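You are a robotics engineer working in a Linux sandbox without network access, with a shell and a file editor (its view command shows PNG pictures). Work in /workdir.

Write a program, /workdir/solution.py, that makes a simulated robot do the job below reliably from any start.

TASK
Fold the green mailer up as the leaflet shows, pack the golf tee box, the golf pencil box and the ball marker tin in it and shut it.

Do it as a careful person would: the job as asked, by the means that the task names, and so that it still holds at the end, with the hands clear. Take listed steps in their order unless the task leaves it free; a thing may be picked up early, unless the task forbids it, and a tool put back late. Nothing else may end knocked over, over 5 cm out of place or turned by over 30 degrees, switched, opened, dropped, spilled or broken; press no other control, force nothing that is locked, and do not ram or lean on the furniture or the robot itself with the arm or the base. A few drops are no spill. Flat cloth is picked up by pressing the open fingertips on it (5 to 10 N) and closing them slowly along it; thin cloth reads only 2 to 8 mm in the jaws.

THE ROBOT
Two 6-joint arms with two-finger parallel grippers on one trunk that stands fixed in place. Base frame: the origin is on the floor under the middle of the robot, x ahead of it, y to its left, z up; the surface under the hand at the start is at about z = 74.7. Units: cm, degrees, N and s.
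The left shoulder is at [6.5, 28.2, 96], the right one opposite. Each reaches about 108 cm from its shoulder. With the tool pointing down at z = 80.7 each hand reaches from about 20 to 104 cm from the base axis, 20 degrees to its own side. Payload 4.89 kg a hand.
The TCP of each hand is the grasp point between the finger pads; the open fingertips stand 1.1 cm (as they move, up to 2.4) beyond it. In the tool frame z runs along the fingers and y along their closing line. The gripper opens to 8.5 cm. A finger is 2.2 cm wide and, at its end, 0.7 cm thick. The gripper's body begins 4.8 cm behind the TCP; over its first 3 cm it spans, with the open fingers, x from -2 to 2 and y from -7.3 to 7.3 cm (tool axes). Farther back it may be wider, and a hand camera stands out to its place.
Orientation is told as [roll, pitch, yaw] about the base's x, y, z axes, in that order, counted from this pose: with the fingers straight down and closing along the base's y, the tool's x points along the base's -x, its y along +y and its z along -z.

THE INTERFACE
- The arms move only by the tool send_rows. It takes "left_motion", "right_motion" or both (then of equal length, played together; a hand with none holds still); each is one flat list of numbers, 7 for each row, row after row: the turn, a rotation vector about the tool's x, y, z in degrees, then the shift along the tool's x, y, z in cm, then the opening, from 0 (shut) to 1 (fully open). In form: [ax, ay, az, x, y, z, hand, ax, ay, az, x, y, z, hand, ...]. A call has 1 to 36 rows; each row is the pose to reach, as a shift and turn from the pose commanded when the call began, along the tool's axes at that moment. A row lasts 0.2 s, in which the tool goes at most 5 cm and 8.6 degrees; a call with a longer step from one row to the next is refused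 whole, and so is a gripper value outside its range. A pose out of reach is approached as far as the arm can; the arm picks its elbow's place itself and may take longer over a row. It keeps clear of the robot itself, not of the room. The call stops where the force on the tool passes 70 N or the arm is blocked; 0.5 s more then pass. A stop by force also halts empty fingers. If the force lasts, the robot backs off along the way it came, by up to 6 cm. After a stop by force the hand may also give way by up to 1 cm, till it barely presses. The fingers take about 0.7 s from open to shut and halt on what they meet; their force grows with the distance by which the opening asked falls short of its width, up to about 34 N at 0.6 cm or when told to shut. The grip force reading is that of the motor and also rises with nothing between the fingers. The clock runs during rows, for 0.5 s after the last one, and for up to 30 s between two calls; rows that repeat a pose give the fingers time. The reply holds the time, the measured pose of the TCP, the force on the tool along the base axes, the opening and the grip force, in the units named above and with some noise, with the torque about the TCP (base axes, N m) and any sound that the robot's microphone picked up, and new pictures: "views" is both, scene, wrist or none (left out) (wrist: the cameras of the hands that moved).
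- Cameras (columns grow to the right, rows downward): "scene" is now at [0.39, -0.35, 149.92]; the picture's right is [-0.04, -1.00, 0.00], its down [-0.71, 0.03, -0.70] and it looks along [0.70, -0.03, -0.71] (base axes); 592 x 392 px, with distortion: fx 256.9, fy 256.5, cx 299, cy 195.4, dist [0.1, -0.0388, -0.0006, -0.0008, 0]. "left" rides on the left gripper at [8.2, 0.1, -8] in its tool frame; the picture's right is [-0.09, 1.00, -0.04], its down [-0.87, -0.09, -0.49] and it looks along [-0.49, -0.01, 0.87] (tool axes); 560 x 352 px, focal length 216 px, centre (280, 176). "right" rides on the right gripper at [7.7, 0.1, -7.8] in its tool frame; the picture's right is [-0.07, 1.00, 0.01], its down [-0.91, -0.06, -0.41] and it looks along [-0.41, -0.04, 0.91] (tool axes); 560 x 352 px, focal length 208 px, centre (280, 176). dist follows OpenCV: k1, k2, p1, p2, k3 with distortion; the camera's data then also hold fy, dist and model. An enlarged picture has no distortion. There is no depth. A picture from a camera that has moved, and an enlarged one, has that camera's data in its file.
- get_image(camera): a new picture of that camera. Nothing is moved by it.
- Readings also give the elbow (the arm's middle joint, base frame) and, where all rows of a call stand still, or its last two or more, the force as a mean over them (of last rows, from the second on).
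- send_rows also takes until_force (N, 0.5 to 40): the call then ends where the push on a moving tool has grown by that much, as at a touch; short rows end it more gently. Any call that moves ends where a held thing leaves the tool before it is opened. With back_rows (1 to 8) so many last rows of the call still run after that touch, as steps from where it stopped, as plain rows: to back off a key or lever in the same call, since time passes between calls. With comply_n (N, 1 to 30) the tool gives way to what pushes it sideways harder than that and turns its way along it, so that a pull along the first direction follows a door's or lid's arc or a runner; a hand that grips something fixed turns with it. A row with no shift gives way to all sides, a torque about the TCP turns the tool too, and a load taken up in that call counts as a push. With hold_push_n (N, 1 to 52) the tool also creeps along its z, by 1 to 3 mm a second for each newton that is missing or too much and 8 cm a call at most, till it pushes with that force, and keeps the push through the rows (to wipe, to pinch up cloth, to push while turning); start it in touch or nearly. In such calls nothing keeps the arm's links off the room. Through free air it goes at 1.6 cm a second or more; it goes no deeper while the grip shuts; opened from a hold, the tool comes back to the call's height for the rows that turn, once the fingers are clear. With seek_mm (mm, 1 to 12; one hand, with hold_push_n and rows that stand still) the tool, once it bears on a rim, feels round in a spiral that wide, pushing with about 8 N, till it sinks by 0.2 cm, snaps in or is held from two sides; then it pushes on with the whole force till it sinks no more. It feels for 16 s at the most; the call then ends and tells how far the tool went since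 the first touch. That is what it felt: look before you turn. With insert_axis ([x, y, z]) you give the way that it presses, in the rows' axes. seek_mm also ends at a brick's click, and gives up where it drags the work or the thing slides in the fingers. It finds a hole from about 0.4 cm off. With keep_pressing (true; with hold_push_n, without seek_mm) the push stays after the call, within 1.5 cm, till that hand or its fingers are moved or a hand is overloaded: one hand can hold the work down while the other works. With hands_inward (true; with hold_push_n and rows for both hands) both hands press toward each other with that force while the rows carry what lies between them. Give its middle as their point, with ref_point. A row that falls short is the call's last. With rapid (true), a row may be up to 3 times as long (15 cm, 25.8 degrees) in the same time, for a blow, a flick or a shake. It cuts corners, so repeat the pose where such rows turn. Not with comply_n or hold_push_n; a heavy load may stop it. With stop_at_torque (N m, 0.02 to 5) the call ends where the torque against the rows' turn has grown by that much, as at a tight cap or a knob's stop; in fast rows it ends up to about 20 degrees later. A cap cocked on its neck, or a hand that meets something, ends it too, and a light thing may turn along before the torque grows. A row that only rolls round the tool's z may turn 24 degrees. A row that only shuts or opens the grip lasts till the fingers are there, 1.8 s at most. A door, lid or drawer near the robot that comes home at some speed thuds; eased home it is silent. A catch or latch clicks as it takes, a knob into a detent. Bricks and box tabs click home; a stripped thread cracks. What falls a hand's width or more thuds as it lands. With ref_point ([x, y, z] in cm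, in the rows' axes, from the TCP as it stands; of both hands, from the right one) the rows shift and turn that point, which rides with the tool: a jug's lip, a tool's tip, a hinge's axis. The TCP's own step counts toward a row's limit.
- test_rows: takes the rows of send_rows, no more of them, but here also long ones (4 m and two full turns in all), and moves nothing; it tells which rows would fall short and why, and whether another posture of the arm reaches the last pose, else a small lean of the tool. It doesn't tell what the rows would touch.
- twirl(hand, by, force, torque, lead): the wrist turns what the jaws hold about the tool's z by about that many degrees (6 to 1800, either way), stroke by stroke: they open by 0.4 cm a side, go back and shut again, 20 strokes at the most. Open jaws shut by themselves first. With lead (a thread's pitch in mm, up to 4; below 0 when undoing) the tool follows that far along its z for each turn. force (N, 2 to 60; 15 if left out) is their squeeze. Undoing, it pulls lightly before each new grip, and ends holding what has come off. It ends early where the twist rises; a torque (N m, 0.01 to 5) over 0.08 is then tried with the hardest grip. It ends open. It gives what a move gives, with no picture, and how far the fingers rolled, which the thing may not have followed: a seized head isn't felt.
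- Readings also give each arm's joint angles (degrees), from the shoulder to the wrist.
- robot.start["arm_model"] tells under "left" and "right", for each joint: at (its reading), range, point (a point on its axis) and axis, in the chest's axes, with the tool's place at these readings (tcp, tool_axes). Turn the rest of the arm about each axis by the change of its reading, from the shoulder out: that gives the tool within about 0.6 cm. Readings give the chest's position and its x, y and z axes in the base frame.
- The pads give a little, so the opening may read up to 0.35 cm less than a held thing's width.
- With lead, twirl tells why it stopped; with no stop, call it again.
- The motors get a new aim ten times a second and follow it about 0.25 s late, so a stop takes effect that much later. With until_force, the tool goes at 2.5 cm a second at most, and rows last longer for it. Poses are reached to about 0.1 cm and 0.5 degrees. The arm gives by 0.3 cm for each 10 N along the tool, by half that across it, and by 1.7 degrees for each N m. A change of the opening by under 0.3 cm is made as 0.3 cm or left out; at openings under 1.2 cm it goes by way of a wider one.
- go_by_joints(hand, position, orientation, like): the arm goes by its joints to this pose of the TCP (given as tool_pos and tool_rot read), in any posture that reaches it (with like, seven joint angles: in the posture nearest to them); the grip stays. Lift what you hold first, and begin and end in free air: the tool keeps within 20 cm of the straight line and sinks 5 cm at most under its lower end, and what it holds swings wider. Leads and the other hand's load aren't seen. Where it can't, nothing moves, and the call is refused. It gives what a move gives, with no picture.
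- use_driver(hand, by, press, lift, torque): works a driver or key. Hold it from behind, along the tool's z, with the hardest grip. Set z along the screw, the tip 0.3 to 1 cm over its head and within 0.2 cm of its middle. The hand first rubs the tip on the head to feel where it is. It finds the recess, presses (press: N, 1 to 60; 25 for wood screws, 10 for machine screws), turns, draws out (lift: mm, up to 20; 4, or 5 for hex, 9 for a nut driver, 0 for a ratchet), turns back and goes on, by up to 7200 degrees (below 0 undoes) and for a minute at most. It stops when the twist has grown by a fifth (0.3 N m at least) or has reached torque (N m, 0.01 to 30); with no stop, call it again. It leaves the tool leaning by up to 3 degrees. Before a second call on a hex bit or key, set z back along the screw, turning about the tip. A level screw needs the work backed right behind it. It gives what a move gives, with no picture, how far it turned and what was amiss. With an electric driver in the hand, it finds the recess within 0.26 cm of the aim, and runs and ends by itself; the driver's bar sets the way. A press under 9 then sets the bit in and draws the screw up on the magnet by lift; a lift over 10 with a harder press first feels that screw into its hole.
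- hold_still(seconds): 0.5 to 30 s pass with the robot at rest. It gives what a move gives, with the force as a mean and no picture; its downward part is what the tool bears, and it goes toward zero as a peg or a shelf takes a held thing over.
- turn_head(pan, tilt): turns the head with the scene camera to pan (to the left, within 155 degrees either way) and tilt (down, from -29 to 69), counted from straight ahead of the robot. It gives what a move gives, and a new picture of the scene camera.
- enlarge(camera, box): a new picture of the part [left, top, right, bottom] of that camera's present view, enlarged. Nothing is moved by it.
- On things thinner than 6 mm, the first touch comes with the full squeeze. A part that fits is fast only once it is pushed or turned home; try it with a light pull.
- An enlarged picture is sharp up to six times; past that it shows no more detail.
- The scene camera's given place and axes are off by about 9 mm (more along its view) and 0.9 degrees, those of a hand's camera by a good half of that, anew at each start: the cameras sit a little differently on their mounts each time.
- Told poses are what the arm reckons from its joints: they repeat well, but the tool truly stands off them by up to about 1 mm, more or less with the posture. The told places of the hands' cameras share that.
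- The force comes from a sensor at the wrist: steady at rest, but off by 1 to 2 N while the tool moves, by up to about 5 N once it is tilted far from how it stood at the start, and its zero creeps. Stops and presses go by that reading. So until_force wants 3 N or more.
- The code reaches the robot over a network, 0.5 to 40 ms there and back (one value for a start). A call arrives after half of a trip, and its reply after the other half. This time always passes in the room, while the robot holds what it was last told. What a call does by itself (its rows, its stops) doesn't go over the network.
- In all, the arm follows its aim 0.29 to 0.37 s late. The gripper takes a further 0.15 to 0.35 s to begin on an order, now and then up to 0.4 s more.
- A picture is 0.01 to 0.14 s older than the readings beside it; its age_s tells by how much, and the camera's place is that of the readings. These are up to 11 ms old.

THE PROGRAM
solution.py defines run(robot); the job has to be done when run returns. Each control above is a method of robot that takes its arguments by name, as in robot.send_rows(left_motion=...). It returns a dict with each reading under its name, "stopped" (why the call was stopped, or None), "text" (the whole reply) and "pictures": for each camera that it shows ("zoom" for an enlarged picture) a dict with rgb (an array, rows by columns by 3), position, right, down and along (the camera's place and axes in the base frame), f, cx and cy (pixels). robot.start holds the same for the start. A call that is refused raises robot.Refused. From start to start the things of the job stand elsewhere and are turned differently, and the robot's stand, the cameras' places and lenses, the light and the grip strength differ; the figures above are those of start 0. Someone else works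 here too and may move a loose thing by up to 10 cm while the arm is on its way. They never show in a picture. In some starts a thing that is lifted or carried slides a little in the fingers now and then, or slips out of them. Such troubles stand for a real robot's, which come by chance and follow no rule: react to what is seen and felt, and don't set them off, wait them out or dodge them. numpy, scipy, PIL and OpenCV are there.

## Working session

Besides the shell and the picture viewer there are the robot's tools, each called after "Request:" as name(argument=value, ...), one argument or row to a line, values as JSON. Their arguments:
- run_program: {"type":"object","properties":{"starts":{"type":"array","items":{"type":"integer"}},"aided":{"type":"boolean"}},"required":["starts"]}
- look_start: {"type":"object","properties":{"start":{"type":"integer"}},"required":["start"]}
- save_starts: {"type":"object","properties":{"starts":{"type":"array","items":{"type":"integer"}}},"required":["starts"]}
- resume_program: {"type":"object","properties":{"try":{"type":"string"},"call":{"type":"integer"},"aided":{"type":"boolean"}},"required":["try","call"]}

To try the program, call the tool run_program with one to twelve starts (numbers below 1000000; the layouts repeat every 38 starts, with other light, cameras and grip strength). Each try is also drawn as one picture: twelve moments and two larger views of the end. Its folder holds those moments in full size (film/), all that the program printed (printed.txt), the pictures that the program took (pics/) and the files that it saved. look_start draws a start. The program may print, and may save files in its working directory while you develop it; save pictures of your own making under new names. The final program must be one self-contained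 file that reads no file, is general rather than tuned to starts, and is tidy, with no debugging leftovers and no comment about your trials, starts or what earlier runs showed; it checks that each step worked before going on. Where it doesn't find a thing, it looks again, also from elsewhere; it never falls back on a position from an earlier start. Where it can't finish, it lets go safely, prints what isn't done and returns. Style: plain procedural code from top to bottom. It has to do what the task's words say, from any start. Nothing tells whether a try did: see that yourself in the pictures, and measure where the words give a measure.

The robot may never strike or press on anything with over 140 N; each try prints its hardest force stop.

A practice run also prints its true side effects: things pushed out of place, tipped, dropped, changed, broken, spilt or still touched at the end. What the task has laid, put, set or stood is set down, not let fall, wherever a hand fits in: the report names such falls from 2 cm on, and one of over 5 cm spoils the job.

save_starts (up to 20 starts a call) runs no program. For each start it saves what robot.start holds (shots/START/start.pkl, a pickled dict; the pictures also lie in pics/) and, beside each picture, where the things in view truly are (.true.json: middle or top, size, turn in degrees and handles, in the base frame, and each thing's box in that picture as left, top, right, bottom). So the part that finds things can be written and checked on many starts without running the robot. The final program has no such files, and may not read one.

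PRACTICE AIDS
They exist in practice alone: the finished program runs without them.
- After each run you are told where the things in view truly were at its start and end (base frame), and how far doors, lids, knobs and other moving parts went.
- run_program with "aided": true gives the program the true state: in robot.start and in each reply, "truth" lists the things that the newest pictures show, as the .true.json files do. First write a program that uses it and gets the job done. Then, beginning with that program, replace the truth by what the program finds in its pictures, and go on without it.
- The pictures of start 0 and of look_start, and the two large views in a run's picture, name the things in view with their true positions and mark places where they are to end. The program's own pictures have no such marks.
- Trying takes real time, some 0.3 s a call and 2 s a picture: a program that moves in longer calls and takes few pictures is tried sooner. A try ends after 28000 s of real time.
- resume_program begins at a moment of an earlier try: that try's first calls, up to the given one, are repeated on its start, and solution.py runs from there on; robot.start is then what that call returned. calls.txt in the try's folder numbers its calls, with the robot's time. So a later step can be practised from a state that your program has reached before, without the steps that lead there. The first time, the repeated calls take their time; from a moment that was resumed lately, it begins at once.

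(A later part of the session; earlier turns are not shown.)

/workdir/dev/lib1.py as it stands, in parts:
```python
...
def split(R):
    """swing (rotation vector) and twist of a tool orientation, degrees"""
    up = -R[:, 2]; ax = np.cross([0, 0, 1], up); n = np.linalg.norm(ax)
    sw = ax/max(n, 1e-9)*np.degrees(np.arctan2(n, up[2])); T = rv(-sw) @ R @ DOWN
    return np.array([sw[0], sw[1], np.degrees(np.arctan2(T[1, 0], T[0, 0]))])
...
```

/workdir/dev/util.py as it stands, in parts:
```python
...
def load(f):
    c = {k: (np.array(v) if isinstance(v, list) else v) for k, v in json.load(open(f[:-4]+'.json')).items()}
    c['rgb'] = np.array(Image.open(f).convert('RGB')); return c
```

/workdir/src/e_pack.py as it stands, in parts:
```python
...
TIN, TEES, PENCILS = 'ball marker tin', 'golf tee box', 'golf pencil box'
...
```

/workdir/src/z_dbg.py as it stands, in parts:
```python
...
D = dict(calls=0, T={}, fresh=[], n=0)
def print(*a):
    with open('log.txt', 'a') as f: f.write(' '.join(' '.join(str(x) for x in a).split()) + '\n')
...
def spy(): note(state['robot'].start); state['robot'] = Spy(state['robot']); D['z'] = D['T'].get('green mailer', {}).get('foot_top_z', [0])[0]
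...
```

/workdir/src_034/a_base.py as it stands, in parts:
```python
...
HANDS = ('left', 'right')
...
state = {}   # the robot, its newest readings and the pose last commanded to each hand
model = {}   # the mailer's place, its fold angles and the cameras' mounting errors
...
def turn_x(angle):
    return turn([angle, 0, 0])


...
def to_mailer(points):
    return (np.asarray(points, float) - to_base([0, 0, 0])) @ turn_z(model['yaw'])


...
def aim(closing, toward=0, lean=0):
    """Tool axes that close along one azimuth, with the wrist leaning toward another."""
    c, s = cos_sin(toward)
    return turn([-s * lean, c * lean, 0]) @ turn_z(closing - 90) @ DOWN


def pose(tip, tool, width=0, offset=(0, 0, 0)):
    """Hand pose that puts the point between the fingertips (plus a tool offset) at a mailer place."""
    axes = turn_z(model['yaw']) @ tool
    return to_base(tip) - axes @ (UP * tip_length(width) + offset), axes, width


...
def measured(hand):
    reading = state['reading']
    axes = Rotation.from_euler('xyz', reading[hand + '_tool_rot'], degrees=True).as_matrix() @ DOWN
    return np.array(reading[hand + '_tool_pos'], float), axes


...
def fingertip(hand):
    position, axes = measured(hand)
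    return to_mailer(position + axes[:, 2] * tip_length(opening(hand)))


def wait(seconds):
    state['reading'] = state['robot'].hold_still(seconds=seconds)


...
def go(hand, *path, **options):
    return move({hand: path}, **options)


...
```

```bash
cd /workdir && for s in 039_start49 039_start50 035_start13; do echo == $s; sed -n '/== pack ball marker tin 0/,/== fold the left wing/p' runs/$s/log.txt | cut -c1-220 | head -70; done
```

```text
== 039_start49
== pack ball marker tin 0 #195
scene #196 0.97 at [26.71 17.17] 88 LW 5.5,5.5 err [ 0.27 0.54 -0.07] 0 true [5.3, 5.3] age 0
right #199 0.99 at [26.83 17.59] 88 LW 5.2,5.2 err [ 0.15 0.12 -0.07] 0 true [5.3, 5.3] age 0
right #202 0.98 at [26.82 17.52] 88 LW 5.2,5.2 err [ 0.16 0.2 -0.07] 0 true [5.3, 5.3] age 0
gripped 1.13 17.8N c5.10 h270 s0.0 #206 L0.00 F0,-0,1 R5.28 F0,-0,1 M0.1,-0.2,0 t0
pack the ball marker tin: the ball marker tin slipped out of the fingers
TROUBLE #211 L0.00 F0,-1,0 R5.20 F1,-0,-0 M0.1,-0.2,0 t0
look #219 t524 at 61.1,15.0,-88.2 ag 0.94 err 0.11,-0.17,0.2 z0.13 LWT=84/89 LIW=95/90 RWT=84/91 RIW=95/88
right #222 0.98 at [1.36 1.76] 88 LW 5.2,5.2 err [0.11 0.03 0.03] 0 true [5.3, 5.3] age 0
look #227 t532 at 61.1,15.0,-88.2 ag 0.94 err 0.11,-0.17,0.2 z0.13 LWT=84/89 LIW=95/90 RWT=84/91 RIW=95/88
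== pack ball marker tin 1 #227
gripped 1.13 18.8N c5.00 h270 s0.0 #232 L0.00 F-0,-1,0 R5.20 F1,-0,0 M0.1,-0.2,0 t0
down 0.89/0.87 u 1.50 v 1.70 #234 L0.00 F-0,-1,0 R5.20 F1,-1,0 M0.1,-0.2,0 t0
pushed #237 L0.00 F-0,-1,1 R3.40 F-0,-1,-1 M0.3,-0.2,0 t0
right #242 0.99 at [4.91 2.52] 88 LW 5.3,5.3 err [0.09 0.05 0.03] 0 true [5.3, 5.3] age 0
look #247 t562 at 61.1,14.8,-88.4 ag 0.95 err 0.13,-0.17,0.4 z0.13 LWT=84/89 RWT=84/91 RIW=95/88
== pack golf tee box 0 #247
scene #248 0.88 at [42.79 17.86] 114 LW 9.0,4.6 err [0.07 0.05 0.13] 1 true [9.0, 4.8] age 0
right #251 0.91 at [42.76 17.89] 114 LW 9.0,4.6 err [0.1 0.02 0.13] 1 true [9.0, 4.8] age 0
right #254 0.89 at [42.85 17.93] 114 LW 9.0,4.6 err [ 0.02 -0.02 0.13] 1 true [9.0, 4.8] age 0
gripped 1.32 9.1N c4.30 h294 s1.0 #262 L0.00 F0,-1,0 R4.72 F0,0,-0 M0.1,-0.2,0 t0
right #266 0.89 at [-1.52 -0.45] 90 LW 8.0,4.3 err [0.05 0.32 0.01] -1 true [9.0, 4.8] age 0 tilt 3
down 1.01/0.78 u -1.50 v -1.10 #267 L0.00 F0,-1,0 R4.72 F1,-0,1 M0.1,-0.2,0 t0
pushed #270 L0.00 F-0,-1,0 R3.40 F1,1,-0 M0.0,-0.2,0 t0
right #275 0.89 at [-4.8 0.56] 90 LW 9.0,4.6 err [ 0.14 -0.09 0.23] 0 true [9.0, 4.8] age 0
look #280 t622 at 61.1,14.9,-88.4 ag 0.90 err 0.05,-0.17,0.4 z0.13 LWT=84/89 LIW=95/90 RWT=84/91 RIW=95/88
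== pack golf pencil box 0 #280
scene #281 0.92 at [33.94 17.45] 80 LW 9.6,3.4 err [0.24 0.2 0.03] 0 true [9.7, 3.5] age 0
right #284 0.76 at [33.97 17.64] 80 LW 9.8,3.4 err [0.2 0.02 0.03] 0 true [9.7, 3.5] age 0
right #287 0.93 at [33.97 17.64] 80 LW 9.6,3.4 err [0.21 0.01 0.03] 0 true [9.7, 3.5] age 0
gripped 0.91 10.1N c3.00 h260 s1.5 #296 L0.00 F0,-1,1 R3.48 F1,-1,-0 M0.1,-0.2,0 t0
right #300 0.90 at [ 0.01 -0.8 ] 90 LW 8.5,3.2 err [ 0.14 0.63 -0.08] 0 true [9.7, 3.5] age 0 tilt 4
down 1.68/0.99 u 0.21 v -0.90 #301 L0.00 F-0,-0,0 R3.48 F1,-0,1 M0.1,-0.1,0 t0
right #307 0.89 at [0.01 1.26] 89 LW 9.6,3.4 err [ 0.18 -0.04 0.13] 0 true [9.7, 3.5] age 0
look #312 t677 at 61.9,15.0,-88.8 ag 0.83 err 0.06,-0.22,-0.2 z0.13 LWT=84/89 LIW=95/90 RWT=84/91 RIW=95/88
packed mar u 2.10..7.40 v 0.17..5.47 y0 z0.30 t0 | tee u -7.39..-2.59 v -3.91..5.09 y0 z0.30 t0 | pen u -1.54..1.96 v -4.25..5.45 y0 z0.30 t0 |
== fold the left wing 0 #312
== 039_start50
== pack ball marker tin 0 #200
scene #201 0.97 at [25.91 17. ] 88 LW 5.1,5.1 err [ 0.39 0.51 -0.1 ] 0 true [4.8, 4.8] age 0
right #204 0.99 at [26.11 17.42] 88 LW 4.8,4.8 err [ 0.18 0.09 -0.1 ] 0 true [4.8, 4.8] age 0
right #207 0.99 at [26.99 13.24] 88 LW 4.7,4.7 err [ 0.05 0.14 -0.1 ] 0 true [4.8, 4.8] age 0
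right #210 0.98 at [26.89 13.08] 88 LW 4.8,4.8 err [ 0.16 0.3 -0.1 ] 0 true [4.8, 4.8] age 0
gripped 1.24 42.0N c4.60 h255 s0.0 #219 L0.00 F1,-1,2 R4.77 F0,-0,0 M0.1,-0.2,-0 t0
pack the ball marker tin: the ball marker tin slipped out of the fingers
TROUBLE #222 L0.00 F1,-1,1 R4.61 F-0,-0,0 M0.1,-0.2,-0 t0
look #230 t532 at 64.1,16.1,-88.0 ag 0.96 err 0.06,-0.17,0.0 z0.10 LWT=84/94 LIW=95/86 RWT=84/89 RIW=95/90
right #233 0.00 at [6.11 7.75] 88 LW 4.5,4.5 err [20.84 5.57 0.1 ] 0 true [4.8, 4.8] age 0
right #233 0.00 at [-12.09 6.16] 88 LW 4.5,4.5 err [39.03 7.15 -1.6 ] 0 true [4.8, 4.8] age 0
right #236 0.00 at [6.43 5.61] 88 LW 4.5,4.5 err [20.51 7.71 0.1 ] 0 true [4.8, 4.8] age 0
right #236 0.00 at [-11.83 6.91] 88 LW 4.5,4.5 err [38.77 6.41 -1.6 ] 0 true [4.8, 4.8] age 0
look #241 t541 at 64.1,16.1,-88.0 ag 0.96 err 0.05,-0.18,0.0 z0.10 LWT=84/94 LIW=95/86 RWT=84/89 RIW=95/90
== pack ball marker tin 1 #241
scene #242 0.97 at [26.58 12.75] 88 LW 5.1,5.1 err [ 0.35 0.55 -0.1 ] 0 true [4.8, 4.8] age 0
right #245 0.99 at [26.79 13.17] 88 LW 4.9,4.9 err [ 0.14 0.13 -0.1 ] 0 true [4.8, 4.8] age 0
right #248 0.98 at [26.78 13.08] 88 LW 4.8,4.8 err [ 0.15 0.23 -0.1 ] 0 true [4.8, 4.8] age 0
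gripped 1.24 21.0N c4.50 h255 s0.0 #258 L0.00 F2,-0,1 R4.72 F-1,-1,0 M0.0,-0.2,0 t0
down 0.87/0.76 u 1.50 v 1.70 #262 L0.00 F1,-0,1 R4.72 F-0,-1,1 M0.0,-0.2,0 t0
pushed #265 L0.00 F2,-0,0 R3.36 F-1,1,1 M0.2,-0.2,0 t0
right #270 0.99 at [5.16 2.82] 88 LW 4.8,4.8 err [ 0.1 0.12 -0. ] 0 true [4.8, 4.8] age 0
look #275 t592 at 64.1,15.9,-88.1 ag 0.96 err 0.08,-0.18,0.1 z0.10 LWT=84/94 LIW=95/86 RWT=84/89 RIW=95/90
== pack golf tee box 0 #275
scene #276 0.86 at [41.06 20.57] 166 LW 8.0,4.3 err [0.22 0. 0.1 ] 0 true [8.0, 4.3] age 0
right #279 0.90 at [41.1 20.41] 166 LW 8.0,4.3 err [0.18 0.16 0.1 ] 0 true [8.0, 4.3] age 0
right #282 0.90 at [41.12 20.46] 166 LW 8.2,4.3 err [0.17 0.11 0.1 ] 0 true [8.0, 4.3] age 0
gripped 1.40 11.3N c3.60 h346 s1.0 #298 L0.00 F2,-1,0 R3.97 F-0,0,0 M0.1,-0.2,0 t0
right #302 0.67 at [-1.57 -0.31] 92 LW 8.0,4.3 err [ 0.05 0.18 -0. ] -2 true [8.0, 4.3] age 0
down 0.76/0.70 u -1.50 v -1.10 #303 L0.00 F2,-0,0 R3.97 F-1,-1,1 M0.1,-0.2,0 t0
pushed #306 L0.00 F2,-0,1 R3.39 F0,-1,-1 M-0.0,-0.2,0 t0
right #311 0.56 at [-4.82 0.34] 90 LW 7.8,4.3 err [ 0.11 -0.06 0.2 ] 0 true [8.0, 4.3] age 0
right #311 0.33 at [-4.76 0.3 ] 87 LW 8.3,4.3 err [ 0.05 -0.02 -1.5 ] 3 true [8.0, 4.3] age 0
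right #314 0.59 at [-4.81 0.36] 90 LW 7.8,4.3 err [ 0.1 -0.08 0.2 ] 0 true [8.0, 4.3] age 0
right #314 0.39 at [-6.23 -0.03] 90 LW 7.8,4.3 err [ 1.52 0.31 -1.5 ] 0 true [8.0, 4.3] age 0
look #319 t674 at 64.1,15.9,-88.1 ag 0.92 err 0.02,-0.18,0.1 z0.10 LWT=84/94 LIW=95/86 RWT=84/89 RIW=95/90
== pack golf tee box 1 #319
scene #320 0.37 at [27.69 33.11] 60 LW 7.8,4.3 err [-32.36 -32.84 -0. ] 30 true [8.0, 4.3] age 0
scene #321 0.63 at [ 13.67 -18.45] 2 LW 8.2,4.3 err [-18.34 18.72 -0. ] 88 true [8.0, 4.3] age 0
right #324 0.42 at [ 1.86 -12.01] 5 LW 7.8,4.3 err [-6.53 12.28 -0. ] 85 true [8.0, 4.3] age 0
scene #325 0.46 at [ 2.22 -25.72] 2 LW 7.8,4.3 err [-6.89 25.99 -0. ] 88 true [8.0, 4.3] age 0
right #328 0.49 at [ 13.71 -13.17] 1 LW 7.8,4.3 err [-18.38 13.44 -0. ] 90 true [8.0, 4.3] age 0
scene #329 0.47 at [ 3.14 -25.7 ] 4 LW 7.8,4.3 err [-7.81 25.97 -0. ] 86 true [8.0, 4.3] age 0
pack the golf tee box: the golf tee box is no longer there
TROUBLE #329 L0.00 F2,-0,0 R8.51 F-1,-0,0 M0.0,-0.2,0 t0
look #337 t701 at 64.1,15.9,-88.2 ag 0.92 err 0.03,-0.17,0.2 z0.10 LWT=84/94 LIW=95/86 RWT=84/89 RIW=95/90
right #340 0.56 at [-4.74 0.42] 89 LW 8.0,4.3 err [ 0.09 -0.13 0.2 ] 1 true [8.0, 4.3] age 0
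right #340 0.34 at [-6.44 1.05] 92 LW 8.0,4.3 err [ 1.79 -0.76 -1.5 ] -2 true [8.0, 4.3] age 0
right #343 0.60 at [-4.81 0.35] 92 LW 7.8,4.3 err [ 0.15 -0.06 0.2 ] -2 true [8.0, 4.3] age 0
right #343 0.36 at [-6.21 0.01] 90 LW 7.8,4.3 err [ 1.56 0.27 -1.5 ] 0 true [8.0, 4.3] age 0
look #348 t717 at 64.1,15.9,-88.1 ag 0.92 err 0.02,-0.16,0.1 z0.10 LWT=84/94 LIW=95/86 RWT=84/89 RIW=95/90
== pack golf tee box 2 #348
scene #349 0.51 at [ 13.39 -18.43] 4 LW 7.8,4.3 err [-18.06 18.72 -0. ] 86 true [8.0, 4.3] age 0
scene #350 0.62 at [ 17.5 -18.2] 4 LW 8.0,4.6 err [-22.16 18.49 -0. ] 86 true [8.0, 4.3] age 0
right #353 0.38 at [ 5.2 -11.73] 6 LW 7.8,4.3 err [-9.87 12.02 -0. ] 84 true [8.0, 4.3] age 0
scene #354 0.48 at [ 3.69 -23.82] 8 LW 7.8,4.9 err [-8.36 24.1 -0. ] 82 true [8.0, 4.3] age 0
right #357 0.42 at [ 17.03 -12.85] 3 LW 7.8,4.3 err [-21.7 13.13 -0. ] 87 true [8.0, 4.3] age 0
scene #358 0.48 at [ 3.2 -25.74] 4 LW 7.8,4.3 err [-7.86 26.03 -0. ] 86 true [8.0, 4.3] age 0
pack the golf tee box: the golf tee box is no longer there
TROUBLE #358 L0.00 F2,-1,1 R8.51 F-1,-0,0 M0.0,-0.2,0 t0
look #366 t745 at 64.1,16.0,-88.2 ag 0.92 err 0.05,-0.18,0.2 z0.10 LWT=84/94 LIW=95/86 RWT=84/89 RIW=95/90
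right #369 0.56 at [-4.73 0.3 ] 90 LW 7.8,4.3 err [ 0.09 -0.03 0.2 ] 0 true [8.0, 4.3] age 0
right #369 0.39 at [ 5.1 -5.19] 0 LW 7.8,4.3 err [-9.74 5.46 -1.5 ] -90 true [8.0, 4.3] age 0
right #372 0.59 at [-4.74 0.39] 90 LW 8.0,4.3 err [ 0.1 -0.12 0.2 ] 0 true [8.0, 4.3] age 0
right #372 0.36 at [-6.23 -0.01] 91 LW 7.8,4.3 err [ 1.59 0.28 -1.5 ] -0 true [8.0, 4.3] age 0
look #377 t759 at 64.1,15.9,-88.2 ag 0.92 err 0.04,-0.19,0.2 z0.10 LWT=84/94 LIW=95/86 RWT=84/89 RIW=95/90
== pack golf tee box 3 #377
scene #378 0.50 at [ 13.35 -18.39] 2 LW 9.0,4.6 err [-18. 18.66 -0. ] 88 true [8.0, 4.3] age 0
scene #379 0.60 at [ 13.53 -18.43] 2 LW 7.8,4.3 err [-18.18 18.69 -0. ] 88 true [8.0, 4.3] age 0
right #382 0.39 at [ 0.61 -12.13] 6 LW 7.8,4.3 err [-5.26 12.4 -0. ] 84 true [8.0, 4.3] age 0
== 035_start13
== pack ball marker tin 0 #200
scene #201 0.98 at [30.52 -4.14] 90 LW 5.2,5.2 err [ 0.19 0.21 -0.12] 0 true [5.0, 5.0] age 0
right #204 0.95 at [30.55 -4.1 ] 90 LW 4.9,4.9 err [ 0.15 0.18 -0.12] 0 true [5.0, 5.0] age 0
right #207 0.98 at [30.62 -4.11] 90 LW 4.9,4.9 err [ 0.09 0.18 -0.12] 0 true [5.0, 5.0] age 0
gripped 1.29 17.7N c4.80 h270 s0.0 #214 L0.00 F1,-1,1 R5.00 F1,-2,1 M0.0,-0.1,0 t0
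pack the ball marker tin: the ball marker tin slipped out of the fingers
TROUBLE #217 L0.00 F1,-2,1 R4.79 F0,-1,-0 M0.0,-0.1,0 t0
look #225 t527 at 60.1,12.0,-90.0 ag 0.90 err 0.01,-0.14,0.0 z0.08 LWT=84/91 LIW=95/89 RWT=84/88
right #228 0.00 at [-10.13 6.52] 90 LW 4.5,4.5 err [ 35.64 -10.65 0.98] 0 true [5.0, 5.0] age 0 tilt 10
right #228 0.00 at [ -8.86 -10.13] 90 LW 4.5,4.5 err [34.37 6. -0.72] 0 true [5.0, 5.0] age 0 tilt 10
right #231 0.00 at [-12.22 -9.92] 90 LW 4.5,4.5 err [37.73 5.79 0.98] 0 true [5.0, 5.0] age 0 tilt 10
right #231 0.00 at [-12.07 5.71] 90 LW 4.5,4.5 err [37.58 -9.84 -0.72] 0 true [5.0, 5.0] age 0 tilt 10
look #236 t537 at 60.1,12.0,-90.0 ag 0.90 err 0.01,-0.13,0.0 z0.08 LWT=84/91 LIW=95/89 RWT=84/88
== pack ball marker tin 1 #236
scene #237 0.96 at [25.44 -4.13] 90 LW 5.2,5.2 err [0.06 0.02 0.78] 0 true [5.0, 5.0] age 0 tilt 10
right #240 0.98 at [25.48 -4.1 ] 90 LW 5.0,5.0 err [ 0.03 -0.02 0.78] 0 true [5.0, 5.0] age 0 tilt 10
right #243 0.96 at [25.38 -3.87] 90 LW 5.1,5.1 err [ 0.13 -0.24 0.78] 0 true [5.0, 5.0] age 0 tilt 10
gripped 1.26 15.8N c4.90 h270 s0.0 #249 L0.00 F1,-1,1 R5.11 F1,-1,1 M0.0,-0.1,0 t0
down 0.73/0.74 u 1.50 v 1.80 #254 L0.00 F1,-1,1 R5.11 F0,-1,0 M0.0,-0.1,0 t0
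pushed #257 L0.00 F1,-1,1 R3.36 F3,-4,0 M0.2,-0.1,0 t0
right #262 0.98 at [4.66 2.43] 90 LW 5.0,5.0 err [ 0.04 0.04 -0.02] 0 true [5.0, 5.0] age 0
look #267 t581 at 60.1,11.9,-90.1 ag 0.90 err 0.06,-0.13,0.1 z0.08 LWT=84/91 LIW=95/89 RWT=84/88
== pack golf tee box 0 #267
scene #268 0.88 at [ 24.1 -21.35] 151 LW 9.0,4.6 err [ 0.18 -0.14 -0.12] 0 true [9.0, 4.8] age 0
right #271 0.88 at [ 24.23 -21.54] 151 LW 9.0,4.6 err [ 0.05 0.04 -0.12] 0 true [9.0, 4.8] age 0
right #274 0.91 at [ 24.27 -21.52] 151 LW 9.0,4.6 err [ 0.02 0.02 -0.12] 0 true [9.0, 4.8] age 0
gripped 1.10 10.0N c4.40 h331 s1.0 #282 L0.00 F1,-2,1 R4.76 F0,-0,1 M0.1,-0.1,0 t0
right #286 0.87 at [-1.51 -0.45] 91 LW 8.3,4.3 err [-0.04 0.42 -0.32] -0 true [9.0, 4.8] age 0 tilt 2
down 1.18/1.00 u -1.50 v -1.10 #288 L0.00 F1,-1,1 R4.76 F1,-1,2 M0.1,-0.1,0 t0
pushed #291 L0.00 F1,-1,1 R3.43 F0,1,1 M-0.0,-0.1,0 t0
right #296 0.84 at [-4.65 0.61] 90 LW 9.2,4.6 err [ 0. -0.04 -0.02] 0 true [9.0, 4.8] age 0
look #301 t636 at 60.1,11.9,-90.1 ag 0.84 err 0.01,-0.14,0.1 z0.08 LWT=84/91 LIW=95/89 RWT=84/88
== pack golf pencil box 0 #301
scene #302 0.94 at [ 27.34 -14.08] 170 LW 9.6,3.4 err [ 0.2 -0.1 -0.12] -1 true [9.7, 3.5] age 0
right #305 0.93 at [ 27.51 -14.22] 169 LW 9.8,3.4 err [ 0.04 0.05 -0.12] 0 true [9.7, 3.5] age 0
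right #308 0.92 at [ 27.54 -14.23] 169 LW 9.8,3.4 err [ 0.01 0.06 -0.12] 0 true [9.7, 3.5] age 0
gripped 1.05 9.8N c3.10 h349 s1.5 #316 L0.00 F1,-1,1 R3.46 F1,-0,1 M0.0,-0.1,0 t0
right #320 0.80 at [ 0.05 -0.42] 91 LW 9.2,3.2 err [ 0.06 0.28 -0.07] -0 true [9.7, 3.5] age 0 tilt 7
down 1.57/0.85 u 0.08 v -1.60 #322 L0.00 F1,-1,1 R3.46 F0,-1,1 M0.0,-0.1,0 t0
right #328 0.94 at [0.02 0.73] 90 LW 9.8,3.4 err [-0.01 -0.07 -0.02] -0 true [9.7, 3.5] age 0
look #333 t693 at 60.4,11.9,-90.3 ag 0.78 err 0.04,-0.24,0.3 z0.08 LWT=84/91 LIW=95/89 RWT=84/88
packed mar u 2.10..7.10 v 0.10..5.10 y0 z0.30 t0 | tee u -7.50..-2.70 v -3.60..5.40 y-3 z0.30 t0 | pen u -1.75..1.75 v -4.25..5.45 y-1 z0.30 t0 |
== fold the left wing 0 #333
```

```bash
cd /workdir && cat dev/r4.py; cat dev/b.sh; cat dev/ed.py; cat runs/039_start44/printed.txt; ls runs/039_start44/pics | sed -n 60,90p
```

```text
def run(robot):
    restore(robot, '/workdir/runs/035_start9/st124.pkl'); D['fail'] = 1
    for hand in ('right', 'left'):
        work('lock the %s side' % hand, lambda attempt: fold_side(hand, attempt), lambda: hand + ' inner wall' in state['locked'], side_folds(hand), 2)
#!/bin/bash
cd /workdir/src; cat [a-g]_*.py z_dbg.py "$@" > ../solution.py; python3 -m py_compile ../solution.py
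def sub(f, a, b, n=1):
    f = '/workdir/src/'+f; s = open(f).read(); assert s.count(a) >= 1, (f, a); open(f, 'w').write(s.replace(a, b) if n == 0 else s.replace(a, b, n))
def block(f, a, b, new):
    f = '/workdir/src/'+f; s = open(f).read(); i = s.index(a); j = s.index(b, i) if b else len(s); open(f, 'w').write(s[:i]+new+s[j:])
A, B, C, Df, P, L, G, Z = 'a_base.py b_see.py c_place.py d_fold.py e_pack.py f_lid.py g_run.py z_dbg.py'.split()
150_zoom.png
151_zoom.json
151_zoom.png
176_zoom.json
176_zoom.png
186_zoom.json
186_zoom.png
187_zoom.json
187_zoom.png
188_zoom.json
188_zoom.png
206_zoom.json
206_zoom.png
216_zoom.json
216_zoom.png
217_zoom.json
217_zoom.png
218_zoom.json
218_zoom.png
227_zoom.json
227_zoom.png
228_zoom.json
228_zoom.png
229_zoom.json
229_zoom.png
230_zoom.json
230_zoom.png
231_zoom.json
231_zoom.png
232_zoom.json
232_zoom.png
```

```bash
cd /workdir && cat > dev/r5.py <<'EOF'
def run(robot):
    m, s, D['calls'], z = pickle.load(open('/workdir/runs/039_start44/st194.pkl', 'rb')); model.update(m); state.update(s, robot=robot, reading=robot.start); spy(); D['z'] = z
    for h in HANDS: state[h] = (*measured(h), 4.5 if h == 'right' else 0)
    global note
    _n = note
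    def note(r):
        _n(r); t = D['T'].get(TIN)
        print('#', D['calls'], r.get('time'), r.get('stopped'), r.get('right_grip_width'), r.get('right_grasp_force'), r.get('right_contact_force'), t and (to_mailer(t['centre']), t['tilt'], D['calls']-t['at']))
        print([l for l in r['text'].split('\n') if not l.startswith(('left_', 'right_', 'chest', 'time', 'head'))])
    note(robot.start)
    def at(u, v, z): return pose([u, v, z], turn_x(17) @ aim(180), 4.5)
    go('right', at(1.5, 1.7, 9.5), step=2, views='wrist'); print(fingertip('right'))
    go('right', at(1.5, 1.7, 0.41), step=0.4, until_force=4, views='wrist'); print(fingertip('right'))
    z = fingertip('right')[2]
    go('right', at(1.5, 1.7, z+.2), views='wrist'); print(fingertip('right'))
    wait(1); wait(1)
EOF
dev/b.sh ../dev/r5.py
```

```text
(no output)
```

Request:
resume_program(
  try="039_start44",
  call=216,
  aided=true,
)

```text
start 44: the program ran to its end; ended at 533 s after 6 calls; force stops 0; side effects: gift markers is still touched; gift markers was dropped, not set down; ball marker tin was let fall 7 cm into its place; picture: runs/040_start44/film.png
truly, at the start (base frame, cm): green mailer middle [76.7, 17.2, 75.5], turned -76.0 degrees; golf tee box middle [49.8, -11.9, 76.6], turned -72.0 degrees; green mailer inside top [77.0, 17.3, 75.6], turned -76.0 degrees; golf pencil box middle [55.3, -17.2, 76.6], turned -148.0 degrees; ball marker tin middle [58.0, -22.2, 76.5], turned 0.0 degrees; green mailer left front ear middle [65.1, 25.7, 75.5], turned to -0.0 degrees (shut 90.0, open 0.0); gift tray middle [54.2, -18.2, 75.8], turned -146.0 degrees; green mailer front wall middle [67.7, 15.0, 75.5], turned to 0.0 degrees (shut 90.0, open 0.0);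 green mailer left outer wall middle [73.6, 29.4, 75.5], turned to -0.0 degrees (shut 90.0, open 0.0); green mailer right front ear middle [70.5, 4.3, 75.5], turned to -0.0 degrees (shut 90.0, open 0.0); green mailer left wall top middle [72.6, 33.2, 75.5], turned to 0.0 degrees (shut 90.0, open 0.0); green mailer left inner wall middle [71.7, 37.0, 75.5], turned to 0.0 degrees (shut 90.0, open 0.0); green mailer right outer wall middle [79.7, 5.1, 75.5], turned to -0.0 degrees (shut 90.0, open 0.0); green mailer left back ear middle [82.8, 30.2, 75.5], turned to 0.0 degrees (shut 90.0, open 0.0); green mailer back wall middle [85.7, 19.5, 75.5], turned to -0.0 degrees (shut 90.0, open 0.0); green mailer right wall top middle [80.7, 1.3, 75.5], turned to 0.0 degrees (shut 90.0, open 0.0)
truly, at the end (base frame, cm): green mailer middle [61.0, 14.9, 75.5], turned -90.0 degrees; golf tee box middle [49.8, -11.9, 76.6], turned -72.0 degrees; green mailer inside top [61.4, 14.9, 75.6], turned -90.0 degrees; golf pencil box middle [55.3, -17.2, 76.6], turned -148.0 degrees; ball marker tin middle [63.0, 13.3, 76.9], turned 6.0 degrees; green mailer back wall middle [66.7, 14.9, 79.1], turned to 89.4 degrees (shut 90.0, open 0.0); green mailer right inner wall middle [61.0, 6.7, 79.2], turned to 91.9 degrees (shut 90.0, open 0.0); green mailer front wall middle [55.3, 14.9, 79.1], turned to 90.0 degrees (shut 90.0, open 0.0); green mailer right outer wall middle [61.0, 6.0, 79.1], turned to 89.6 degrees (shut 90.0, open 0.0); green mailer right wall top middle [61.0, 6.4, 82.8], turned to 87.5 degrees (shut 90.0, open 0.0); green mailer left inner wall middle [61.0, 23.0, 79.2], turned to 88.8 degrees (shut 90.0, open 0.0); green mailer lid middle [66.7, 14.9, 88.3], turned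 to 0.5 degrees (shut 90.0, open 0.0); green mailer left outer wall middle [61.0, 23.7, 79.1], turned to 89.6 degrees (shut 90.0, open 0.0); green mailer left wall top middle [61.0, 23.4, 82.8], turned to 90.6 degrees (shut 90.0, open 0.0); green mailer right lid wing middle [66.7, 4.5, 88.2], turned to 0.1 degrees (shut 90.0, open 0.0); green mailer left lid wing middle [66.7, 25.3, 88.2], turned to -0.0 degrees (shut 90.0, open 0.0)
truly, parts that move: green mailer left front ear turns from 90 (shut) to 0 (open) degrees: -0 at the start, -11.6 to 148.7 on the way, 89.5 at the end; green mailer front wall turns from 90 (shut) to 0 (open) degrees: 0 at the start, 0 to 140.7 on the way, 90 at the end; green mailer left outer wall turns from 90 (shut) to 0 (open) degrees: -0 at the start, -0 to 90.3 on the way, 89.6 at the end; green mailer right front ear turns from 90 (shut) to 0 (open) degrees: -0 at the start, -11.6 to 147.4 on the way, 89.5 at the end; green mailer left wall top turns from 90 (shut) to 0 (open) degrees: 0 at the start, 0 to 98 on the way, 90.6 at the end; green mailer left inner wall turns from 90 (shut) to 0 (open) degrees: 0 at the start, 0 to 109.5 on the way, 88.8 at the end; green mailer right outer wall turns from 90 (shut) to 0 (open) degrees: -0 at the start, -0 to 90.3 on the way, 89.6 at the end; green mailer left back ear turns from 90 (shut) to 0 (open) degrees: 0 at the start, -42.7 to 142.2 on the way, 89.5 at the end
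```

```bash
cd /workdir && cut -c1-420 runs/040_start44/log.txt; ls runs/040_start44/pics | tail
```

```text
# 194 521.5 None 4.64 35.8 [1.3, 0.9, -0.9] (array([17.1 , 0.79, 9.86]), 0, 0)
["right joints allow a turn about the tool's z of: [140.0, -200.0]"]
# 195 523.9 None 4.64 35.8 [0.0, -0.1, -0.2] (array([1.6 , 1.86, 9.76]), 0, 0)
["right joints allow a turn about the tool's z of: [130.0, -210.0]"]
[1.51 1.73 9.45]
# 196 524.9 stopped in row 3 (right hand): the held thing left the tool; the commanded pose is now the measured one 4.55 0.0 [0.2, 0.2, -0.1] (array([1.6 , 1.86, 1.16]), 0, 0)
["right joints allow a turn about the tool's z of: [130.0, -210.0]", 'stopped in row 3 (right hand): the held thing left the tool; the commanded pose is now the measured one']
# 197 529.4 stopped in row 20 (right hand): the force on the tool changed by as much as was asked; the commanded pose now lies on the row's line, as far along as the tool got 4.64 16.3 [0.9, 0.5, -0.6] (array([1.6 , 1.86, 1.36]), 0, 0)
["left joints allow a turn about the tool's z of: [150.0, -200.0]", "right joints allow a turn about the tool's z of: [130.0, -210.0]", "stopped in row 20 (right hand): the force on the tool changed by as much as was asked; the commanded pose now lies on the row's line, as far along as the tool got"]
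[1.47 1.71 1.76]
# 198 530.2 None 4.64 35.9 [0.5, 0.4, -0.3] (array([1.7 , 1.86, 1.66]), 0, 0)
["right joints allow a turn about the tool's z of: [130.0, -210.0]"]
[1.6 1.69 2.03]
# 199 531.8 None 4.64 35.7 [0.3, 0.4, -0.5] (array([1.7 , 1.86, 1.66]), 0, 0)
[]
# 200 533.3 None 4.64 36.8 [0.4, 0.2, -0.5] (array([1.7 , 1.86, 1.66]), 0, 0)
[]
256_right.json
256_right.png
257_right.json
257_right.png
258_left.json
258_left.png
258_right.json
258_right.png
259_right.json
259_right.png
```

```bash
cd /workdir && sed -n 205,214p runs/039_start49/calls.txt; sed -n 228,238p runs/039_start49/calls.txt; echo; sed -n 218,224p runs/039_start50/calls.txt; echo;  sed -n 213,219p runs/035_start13/calls.txt; echo; sed -n 246,255p runs/039_start44/calls.txt; grep -l "slipped" runs/*/log.txt
```

```text
205 501.8 s send_rows
206 503.6 s send_rows
207 504.8 s send_rows
208 508.2 s send_rows
209 510.4 s send_rows
210 514.3 s send_rows
211 516.3 s send_rows
212 516.3 s enlarge
213 518.0 s send_rows
214 520.8 s send_rows
228 536.0 s send_rows
229 538.0 s send_rows
230 539.8 s send_rows
231 541.7 s send_rows
232 543.5 s send_rows
233 544.7 s send_rows
234 547.1 s send_rows
235 548.7 s send_rows
236 550.1 s send_rows
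237 552.9 s send_rows
238 554.4 s send_rows

218 517.7 s send_rows
219 519.9 s send_rows
220 520.9 s send_rows
221 521.7 s send_rows
222 524.5 s send_rows
223 524.5 s enlarge
224 526.1 s send_rows

213 513.7 s send_rows
214 515.5 s send_rows
215 516.6 s send_rows
216 518.3 s send_rows
217 519.9 s send_rows
218 519.9 s enlarge
219 521.5 s send_rows

246 566.6 s send_rows
247 568.8 s send_rows
248 570.8 s send_rows
249 572.0 s send_rows
250 574.4 s send_rows
251 576.0 s send_rows
252 577.4 s send_rows
253 580.2 s send_rows
254 581.6 s send_rows
255 583.9 s send_rows
runs/035_start13/log.txt
runs/039_start44/log.txt
runs/039_start49/log.txt
runs/039_start50/log.txt
```

```bash
cd /workdir && python3 - <<'EOF'
s=open('dev/r5.py').read()
i=s.index("    go('right', at(1.5, 1.7, 9.5)")
s=s[:i].replace("        print([l for l in r['text']", "        0 and print([l for l in r['text']").replace("aim(180), 4.5)", "aim(180), 0) if 0 else (*pose([u, v, z], turn_x(17) @ aim(180), 4.5)[:2], 3.5)")+'''    go('right', at(1.5, 1.7, 9.5), step=2, views='wrist'); print(fingertip('right'))
    for z in (9, 8.5, 8, 7.5, 7, 6, 5, 4, 3, 2, 1):
        go('right', at(1.5, 1.7, z), views='wrist'); print(fingertip('right'))
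    go('right', *[pose([1.5, 1.7, 1], turn_x(17) @ aim(180), 5.5)]*4, pose([1.5, 1.7, 10], turn_x(17) @ aim(180), 5.5))
'''
open('dev/r6.py','w').write(s)
EOF
dev/b.sh ../dev/r6.py
```

```text
(no output)
```

Request:
resume_program(
  try="039_start44",
  call=216,
  aided=true,
)

```text
start 44: the program ran to its end; ended at 535 s after 13 calls; force stops 0; side effects: none; picture: runs/041_start44/film.png
truly, at the start (base frame, cm): green mailer middle [76.7, 17.2, 75.5], turned -76.0 degrees; golf tee box middle [49.8, -11.9, 76.6], turned -72.0 degrees; green mailer inside top [77.0, 17.3, 75.6], turned -76.0 degrees; golf pencil box middle [55.3, -17.2, 76.6], turned -148.0 degrees; ball marker tin middle [58.0, -22.2, 76.5], turned 0.0 degrees; green mailer left front ear middle [65.1, 25.7, 75.5], turned to -0.0 degrees (shut 90.0, open 0.0); gift tray middle [54.2, -18.2, 75.8], turned -146.0 degrees; green mailer front wall middle [67.7, 15.0, 75.5], turned to 0.0 degrees (shut 90.0, open 0.0); green mailer left outer wall middle [73.6, 29.4, 75.5], turned to -0.0 degrees (shut 90.0, open 0.0); green mailer right front ear middle [70.5, 4.3, 75.5], turned to -0.0 degrees (shut 90.0, open 0.0); green mailer left wall top middle [72.6, 33.2, 75.5], turned to 0.0 degrees (shut 90.0, open 0.0); green mailer left inner wall middle [71.7, 37.0, 75.5], turned to 0.0 degrees (shut 90.0, open 0.0); green mailer right outer wall middle [79.7, 5.1, 75.5], turned to -0.0 degrees (shut 90.0, open 0.0); green mailer left back ear middle [82.8, 30.2, 75.5], turned to 0.0 degrees (shut 90.0, open 0.0); green mailer back wall middle [85.7, 19.5, 75.5], turned to -0.0 degrees (shut 90.0, open 0.0); green mailer right wall top middle [80.7, 1.3, 75.5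], turned to 0.0 degrees (shut 90.0, open 0.0)
truly, at the end (base frame, cm): green mailer middle [61.0, 14.9, 75.5], turned -90.0 degrees; golf tee box middle [49.8, -11.9, 76.6], turned -72.0 degrees; green mailer inside top [61.4, 14.9, 75.6], turned -90.0 degrees; golf pencil box middle [55.3, -17.2, 76.6], turned -148.0 degrees; ball marker tin middle [63.0, 13.4, 76.4], turned 15.0 degrees; green mailer lid middle [66.7, 14.9, 88.3], turned to 0.5 degrees (shut 90.0, open 0.0); green mailer right wall top middle [61.0, 6.4, 82.8], turned to 87.5 degrees (shut 90.0, open 0.0); green mailer back wall middle [66.7, 14.9, 79.1], turned to 89.4 degrees (shut 90.0, open 0.0); green mailer right lid wing middle [66.7, 4.5, 88.2], turned to 0.1 degrees (shut 90.0, open 0.0); green mailer right inner wall middle [61.0, 6.7, 79.2], turned to 91.9 degrees (shut 90.0, open 0.0); green mailer front wall middle [55.3, 14.9, 79.1], turned to 90.0 degrees (shut 90.0, open 0.0); green mailer right outer wall middle [61.0, 6.0, 79.1], turned to 89.6 degrees (shut 90.0, open 0.0); green mailer left wall top middle [61.0, 23.4, 82.8], turned to 90.6 degrees (shut 90.0, open 0.0); green mailer tuck flap middle [66.7, 14.9, 97.0], turned to 0.6 degrees (shut 90.0, open 0.0); green mailer left inner wall middle [61.0, 23.0, 79.2], turned to 88.8 degrees (shut 90.0, open 0.0); green mailer left lid wing middle [66.7, 25.3, 88.2], turned to -0.0 degrees (shut 90.0, open 0.0)
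truly, parts that move: green mailer left front ear turns from 90 (shut) to 0 (open) degrees: -0 at the start, -0 to -0 on the way, -0 at the end; green mailer front wall turns from 90 (shut) to 0 (open) degrees: 0 at the start, 0 to 90 on the way, 90 at the end; green mailer left outer wall turns from 90 (shut) to 0 (open) degrees: -0 at the start, -0 to 89.6 on the way, 89.6 at the end; green mailer right front ear turns from 90 (shut) to 0 (open) degrees: -0 at the start, -0 to -0 on the way, -0 at the end; green mailer left wall top turns from 90 (shut) to 0 (open) degrees: 0 at the start, 0 to 90.6 on the way, 90.6 at the end; green mailer left inner wall turns from 90 (shut) to 0 (open) degrees: 0 at the start, 0 to 88.8 on the way, 88.8 at the end; green mailer right outer wall turns from 90 (shut) to 0 (open) degrees: -0 at the start, -0 to 89.6 on the way, 89.6 at the end; green mailer left back ear turns from 90 (shut) to 0 (open) degrees: 0 at the start, 0 to 0 on the way, 0 at the end
```

```bash
cd /workdir && cut -c1-250 runs/041_start44/log.txt
```

```text
# 194 521.5 None 4.64 35.8 [1.3, 0.9, -0.9] (array([17.1 , 0.79, 9.86]), 0, 0)
# 195 523.7 None 4.64 36.6 [0.3, 0.5, 0.4] (array([1.5 , 1.86, 9.66]), 0, 0)
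[1.45 1.66 9.43]
# 196 524.5 None 4.64 36.8 [1.2, 1.2, -0.2] (array([1.6 , 1.86, 9.26]), 0, 0)
[1.48 1.68 8.99]
# 197 525.4 None 4.64 36.8 [0.6, 0.3, 0.0] (array([1.6 , 1.86, 8.76]), 0, 0)
[1.47 1.68 8.5 ]
# 198 526.2 None 4.64 36.7 [0.6, 0.7, -0.2] (array([1.6 , 1.86, 8.26]), 0, 0)
[1.46 1.67 7.97]
# 199 527.0 None 4.64 36.1 [0.4, -0.1, -0.3] (array([1.6 , 1.86, 7.76]), 0, 0)
[1.47 1.69 7.5 ]
# 200 527.9 None 4.64 36.2 [1.1, 0.6, -0.4] (array([1.5 , 1.86, 7.16]), 0, 0)
[1.46 1.7 6.91]
# 201 528.7 None 4.64 36.6 [0.5, 0.7, -0.1] (array([1.5 , 1.86, 6.26]), 0, 0)
[1.42 1.7 6.01]
# 202 529.5 None 4.64 36.9 [0.7, 0.0, -0.7] (array([1.6 , 1.86, 5.26]), 0, 0)
[1.54 1.72 4.97]
# 203 530.4 None 4.64 35.8 [0.6, 0.7, -0.6] (array([1.6 , 1.86, 4.26]), 0, 0)
[1.52 1.73 4. ]
# 204 531.2 None 4.64 36.3 [0.8, 0.4, 0.0] (array([1.6 , 1.86, 3.16]), 0, 0)
[1.52 1.73 2.9 ]
# 205 532.0 None 4.64 36.2 [0.7, 1.0, -0.9] (array([1.6 , 1.86, 2.26]), 0, 0)
[1.51 1.73 1.99]
# 206 532.9 None 4.64 36.5 [0.0, 0.2, 0.8] (array([1.6 , 1.86, 1.16]), 0, 0)
[1.52 1.72 0.92]
# 207 534.9 None 5.48 0.0 [0.3, 0.6, 0.4] (array([1.6 , 1.86, 1.16]), 0, 0)
```

```bash
cd /workdir && for d in runs/035_start* runs/039_start*; do echo -n "$d "; sed -n '/== pack ball marker tin 0/,/== pack golf tee box 0/p' $d/log.txt | grep -E "gripped|slipped" | sed -E 's/ h[0-9]+ s.*R/ R/; s/ F.*//; s/pack the.*/SLIP/' | tr '\n' '|'; echo; done
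```

```text
runs/035_start10 gripped 1.23 19.6N c4.40 RWT=82|
runs/035_start13 gripped 1.29 17.7N c4.80 R5.00|SLIP|gripped 1.26 15.8N c4.90 R5.11|
runs/035_start15 gripped 1.21 18.2N c5.10 R5.29|
runs/035_start17 gripped 1.21 17.0N c5.10 R5.24|
runs/035_start19 gripped 1.24 18.6N c4.40 R4.83|
runs/035_start3 gripped 1.08 17.1N c5.00 R5.24|
runs/035_start4 gripped 1.38 17.4N c4.90 R5.08|
runs/035_start5 gripped 1.15 19.1N c4.90 R5.12|
runs/035_start8 gripped 1.21 25.9N c4.90 R5.04|
runs/035_start9 
runs/039_start38 gripped 1.35 20.0N c4.40 R4.56|
runs/039_start39 gripped 1.18 20.2N c4.70 R4.92|
runs/039_start40 gripped 1.18 17.4N c4.60 RWT=81|
runs/039_start41 gripped 1.05 18.3N c5.00 R5.23|
runs/039_start44 gripped 1.19 36.4N c4.50 R4.64|SLIP|gripped 1.21 19.2N c4.40 R4.64|
runs/039_start45 gripped 1.14 17.6N c4.80 R5.00|
runs/039_start47 gripped 1.21 20.3N c4.70 R4.92|
runs/039_start49 gripped 1.13 17.8N c5.10 R5.28|SLIP|gripped 1.13 18.8N c5.00 R5.20|
runs/039_start50 gripped 1.24 42.0N c4.60 R4.77|SLIP|gripped 1.24 21.0N c4.50 R4.72|
runs/039_start52 gripped 1.22 16.2N c4.80 R5.00|
runs/039_start54 gripped 0.76 17.4N c4.50 R4.68|
runs/039_start56 gripped 1.21 26.2N c4.70 R4.84|
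```

```bash
cd /workdir && python3 - <<'EOF'
s=open('dev/r5.py').read()
s=s.replace("        print([l for l in r['text']", "        0 and print([l for l in r['text']").replace("aim(180), 4.5)", "aim(180), 0) if 0 else (*pose([u, v, z], turn_x(17) @ aim(180), 4.5)[:2], 3.5)")
open('dev/r7.py','w').write(s)
EOF
dev/b.sh ../dev/r7.py
```

```text
(no output)
```

Request:
resume_program(
  try="039_start44",
  call=216,
  aided=true,
)

```text
start 44: the program ran to its end; ended at 533 s after 5 calls; force stops 0; side effects: gift markers is still touched; picture: runs/042_start44/film.png
truly, at the start (base frame, cm): green mailer middle [76.7, 17.2, 75.5], turned -76.0 degrees; golf tee box middle [49.8, -11.9, 76.6], turned -72.0 degrees; green mailer inside top [77.0, 17.3, 75.6], turned -76.0 degrees; golf pencil box middle [55.3, -17.2, 76.6], turned -148.0 degrees; ball marker tin middle [58.0, -22.2, 76.5], turned 0.0 degrees; green mailer left front ear middle [65.1, 25.7, 75.5], turned to -0.0 degrees (shut 90.0, open 0.0); gift tray middle [54.2, -18.2, 75.8], turned -146.0 degrees; green mailer front wall middle [67.7, 15.0, 75.5], turned to 0.0 degrees (shut 90.0, open 0.0); green mailer left outer wall middle [73.6, 29.4, 75.5], turned to -0.0 degrees (shut 90.0, open 0.0); green mailer right front ear middle [70.5, 4.3, 75.5], turned to -0.0 degrees (shut 90.0, open 0.0); green mailer left wall top middle [72.6, 33.2, 75.5], turned to 0.0 degrees (shut 90.0, open 0.0); green mailer left inner wall middle [71.7, 37.0, 75.5], turned to 0.0 degrees (shut 90.0, open 0.0); green mailer right outer wall middle [79.7, 5.1, 75.5], turned to -0.0 degrees (shut 90.0, open 0.0); green mailer left back ear middle [82.8, 30.2, 75.5], turned to 0.0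 degrees (shut 90.0, open 0.0); green mailer back wall middle [85.7, 19.5, 75.5], turned to -0.0 degrees (shut 90.0, open 0.0); green mailer right wall top middle [80.7, 1.3, 75.5], turned to 0.0 degrees (shut 90.0, open 0.0)
truly, at the end (base frame, cm): green mailer middle [61.0, 14.9, 75.5], turned -90.0 degrees; golf tee box middle [49.8, -11.9, 76.6], turned -72.0 degrees; green mailer inside top [61.4, 14.9, 75.6], turned -90.0 degrees; golf pencil box middle [55.3, -17.2, 76.6], turned -148.0 degrees; ball marker tin middle [62.9, 13.4, 76.6], turned 15.0 degrees; green mailer back wall middle [66.7, 14.9, 79.1], turned to 89.4 degrees (shut 90.0, open 0.0); green mailer right inner wall middle [61.0, 6.7, 79.2], turned to 91.9 degrees (shut 90.0, open 0.0); green mailer front wall middle [55.3, 14.9, 79.1], turned to 90.0 degrees (shut 90.0, open 0.0); green mailer right outer wall middle [61.0, 6.0, 79.1], turned to 89.6 degrees (shut 90.0, open 0.0); green mailer right wall top middle [61.0, 6.4, 82.8], turned to 87.5 degrees (shut 90.0, open 0.0); green mailer left inner wall middle [61.0, 23.0, 79.2], turned to 88.8 degrees (shut 90.0, open 0.0); green mailer left outer wall middle [61.0, 23.7, 79.1], turned to 89.6 degrees (shut 90.0, open 0.0); green mailer left wall top middle [61.0, 23.4, 82.8], turned to 90.6 degrees (shut 90.0, open 0.0); green mailer lid middle [66.7, 14.9, 88.3], turned to 0.5 degrees (shut 90.0, open 0.0); green mailer right lid wing middle [66.7, 4.5, 88.2], turned to 0.1 degrees (shut 90.0, open 0.0); green mailer left lid wing middle [66.7, 25.3, 88.2], turned to -0.0 degrees (shut 90.0, open 0.0)
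truly, parts that move: green mailer left front ear turns from 90 (shut) to 0 (open) degrees: -0 at the start, -0 to -0 on the way, -0 at the end; green mailer front wall turns from 90 (shut) to 0 (open) degrees: 0 at the start, 0 to 90 on the way, 90 at the end; green mailer left outer wall turns from 90 (shut) to 0 (open) degrees: -0 at the start, -0 to 89.6 on the way, 89.6 at the end; green mailer right front ear turns from 90 (shut) to 0 (open) degrees: -0 at the start, -0 to -0 on the way, -0 at the end; green mailer left wall top turns from 90 (shut) to 0 (open) degrees: 0 at the start, 0 to 90.6 on the way, 90.6 at the end; green mailer left inner wall turns from 90 (shut) to 0 (open) degrees: 0 at the start, 0 to 88.8 on the way, 88.8 at the end; green mailer right outer wall turns from 90 (shut) to 0 (open) degrees: -0 at the start, -0 to 89.6 on the way, 89.6 at the end; green mailer left back ear turns from 90 (shut) to 0 (open) degrees: 0 at the start, 0 to 0 on the way, 0 at the end
```

```bash
cd /workdir && cut -c1-250 runs/042_start44/log.txt
```

```text
# 194 521.5 None 4.64 35.8 [1.3, 0.9, -0.9] (array([17.1 , 0.79, 9.86]), 0, 0)
# 195 523.7 None 4.64 36.6 [0.3, 0.5, 0.4] (array([1.5 , 1.86, 9.66]), 0, 0)
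[1.45 1.66 9.43]
# 196 529.0 stopped in row 23 (right hand): the force on the tool changed by as much as was asked; the commanded pose now lies on the row's line, as far along as the tool got 4.64 36.3 [0.6, 1.1, -0.1] (array([1.6 , 1.86, 1.16]), 0, 0)
[1.47 1.72 0.9 ]
# 197 529.8 None 4.64 36.5 [0.0, 0.4, -0.1] (array([1.6 , 1.76, 1.36]), 0, 0)
[1.47 1.62 1.11]
# 198 531.4 None 4.64 36.7 [-0.1, 0.6, -0.1] (array([1.6 , 1.76, 1.36]), 0, 0)
# 199 532.9 None 4.64 36.1 [0.1, 0.5, -0.1] (array([1.6 , 1.76, 1.36]), 0, 0)
```

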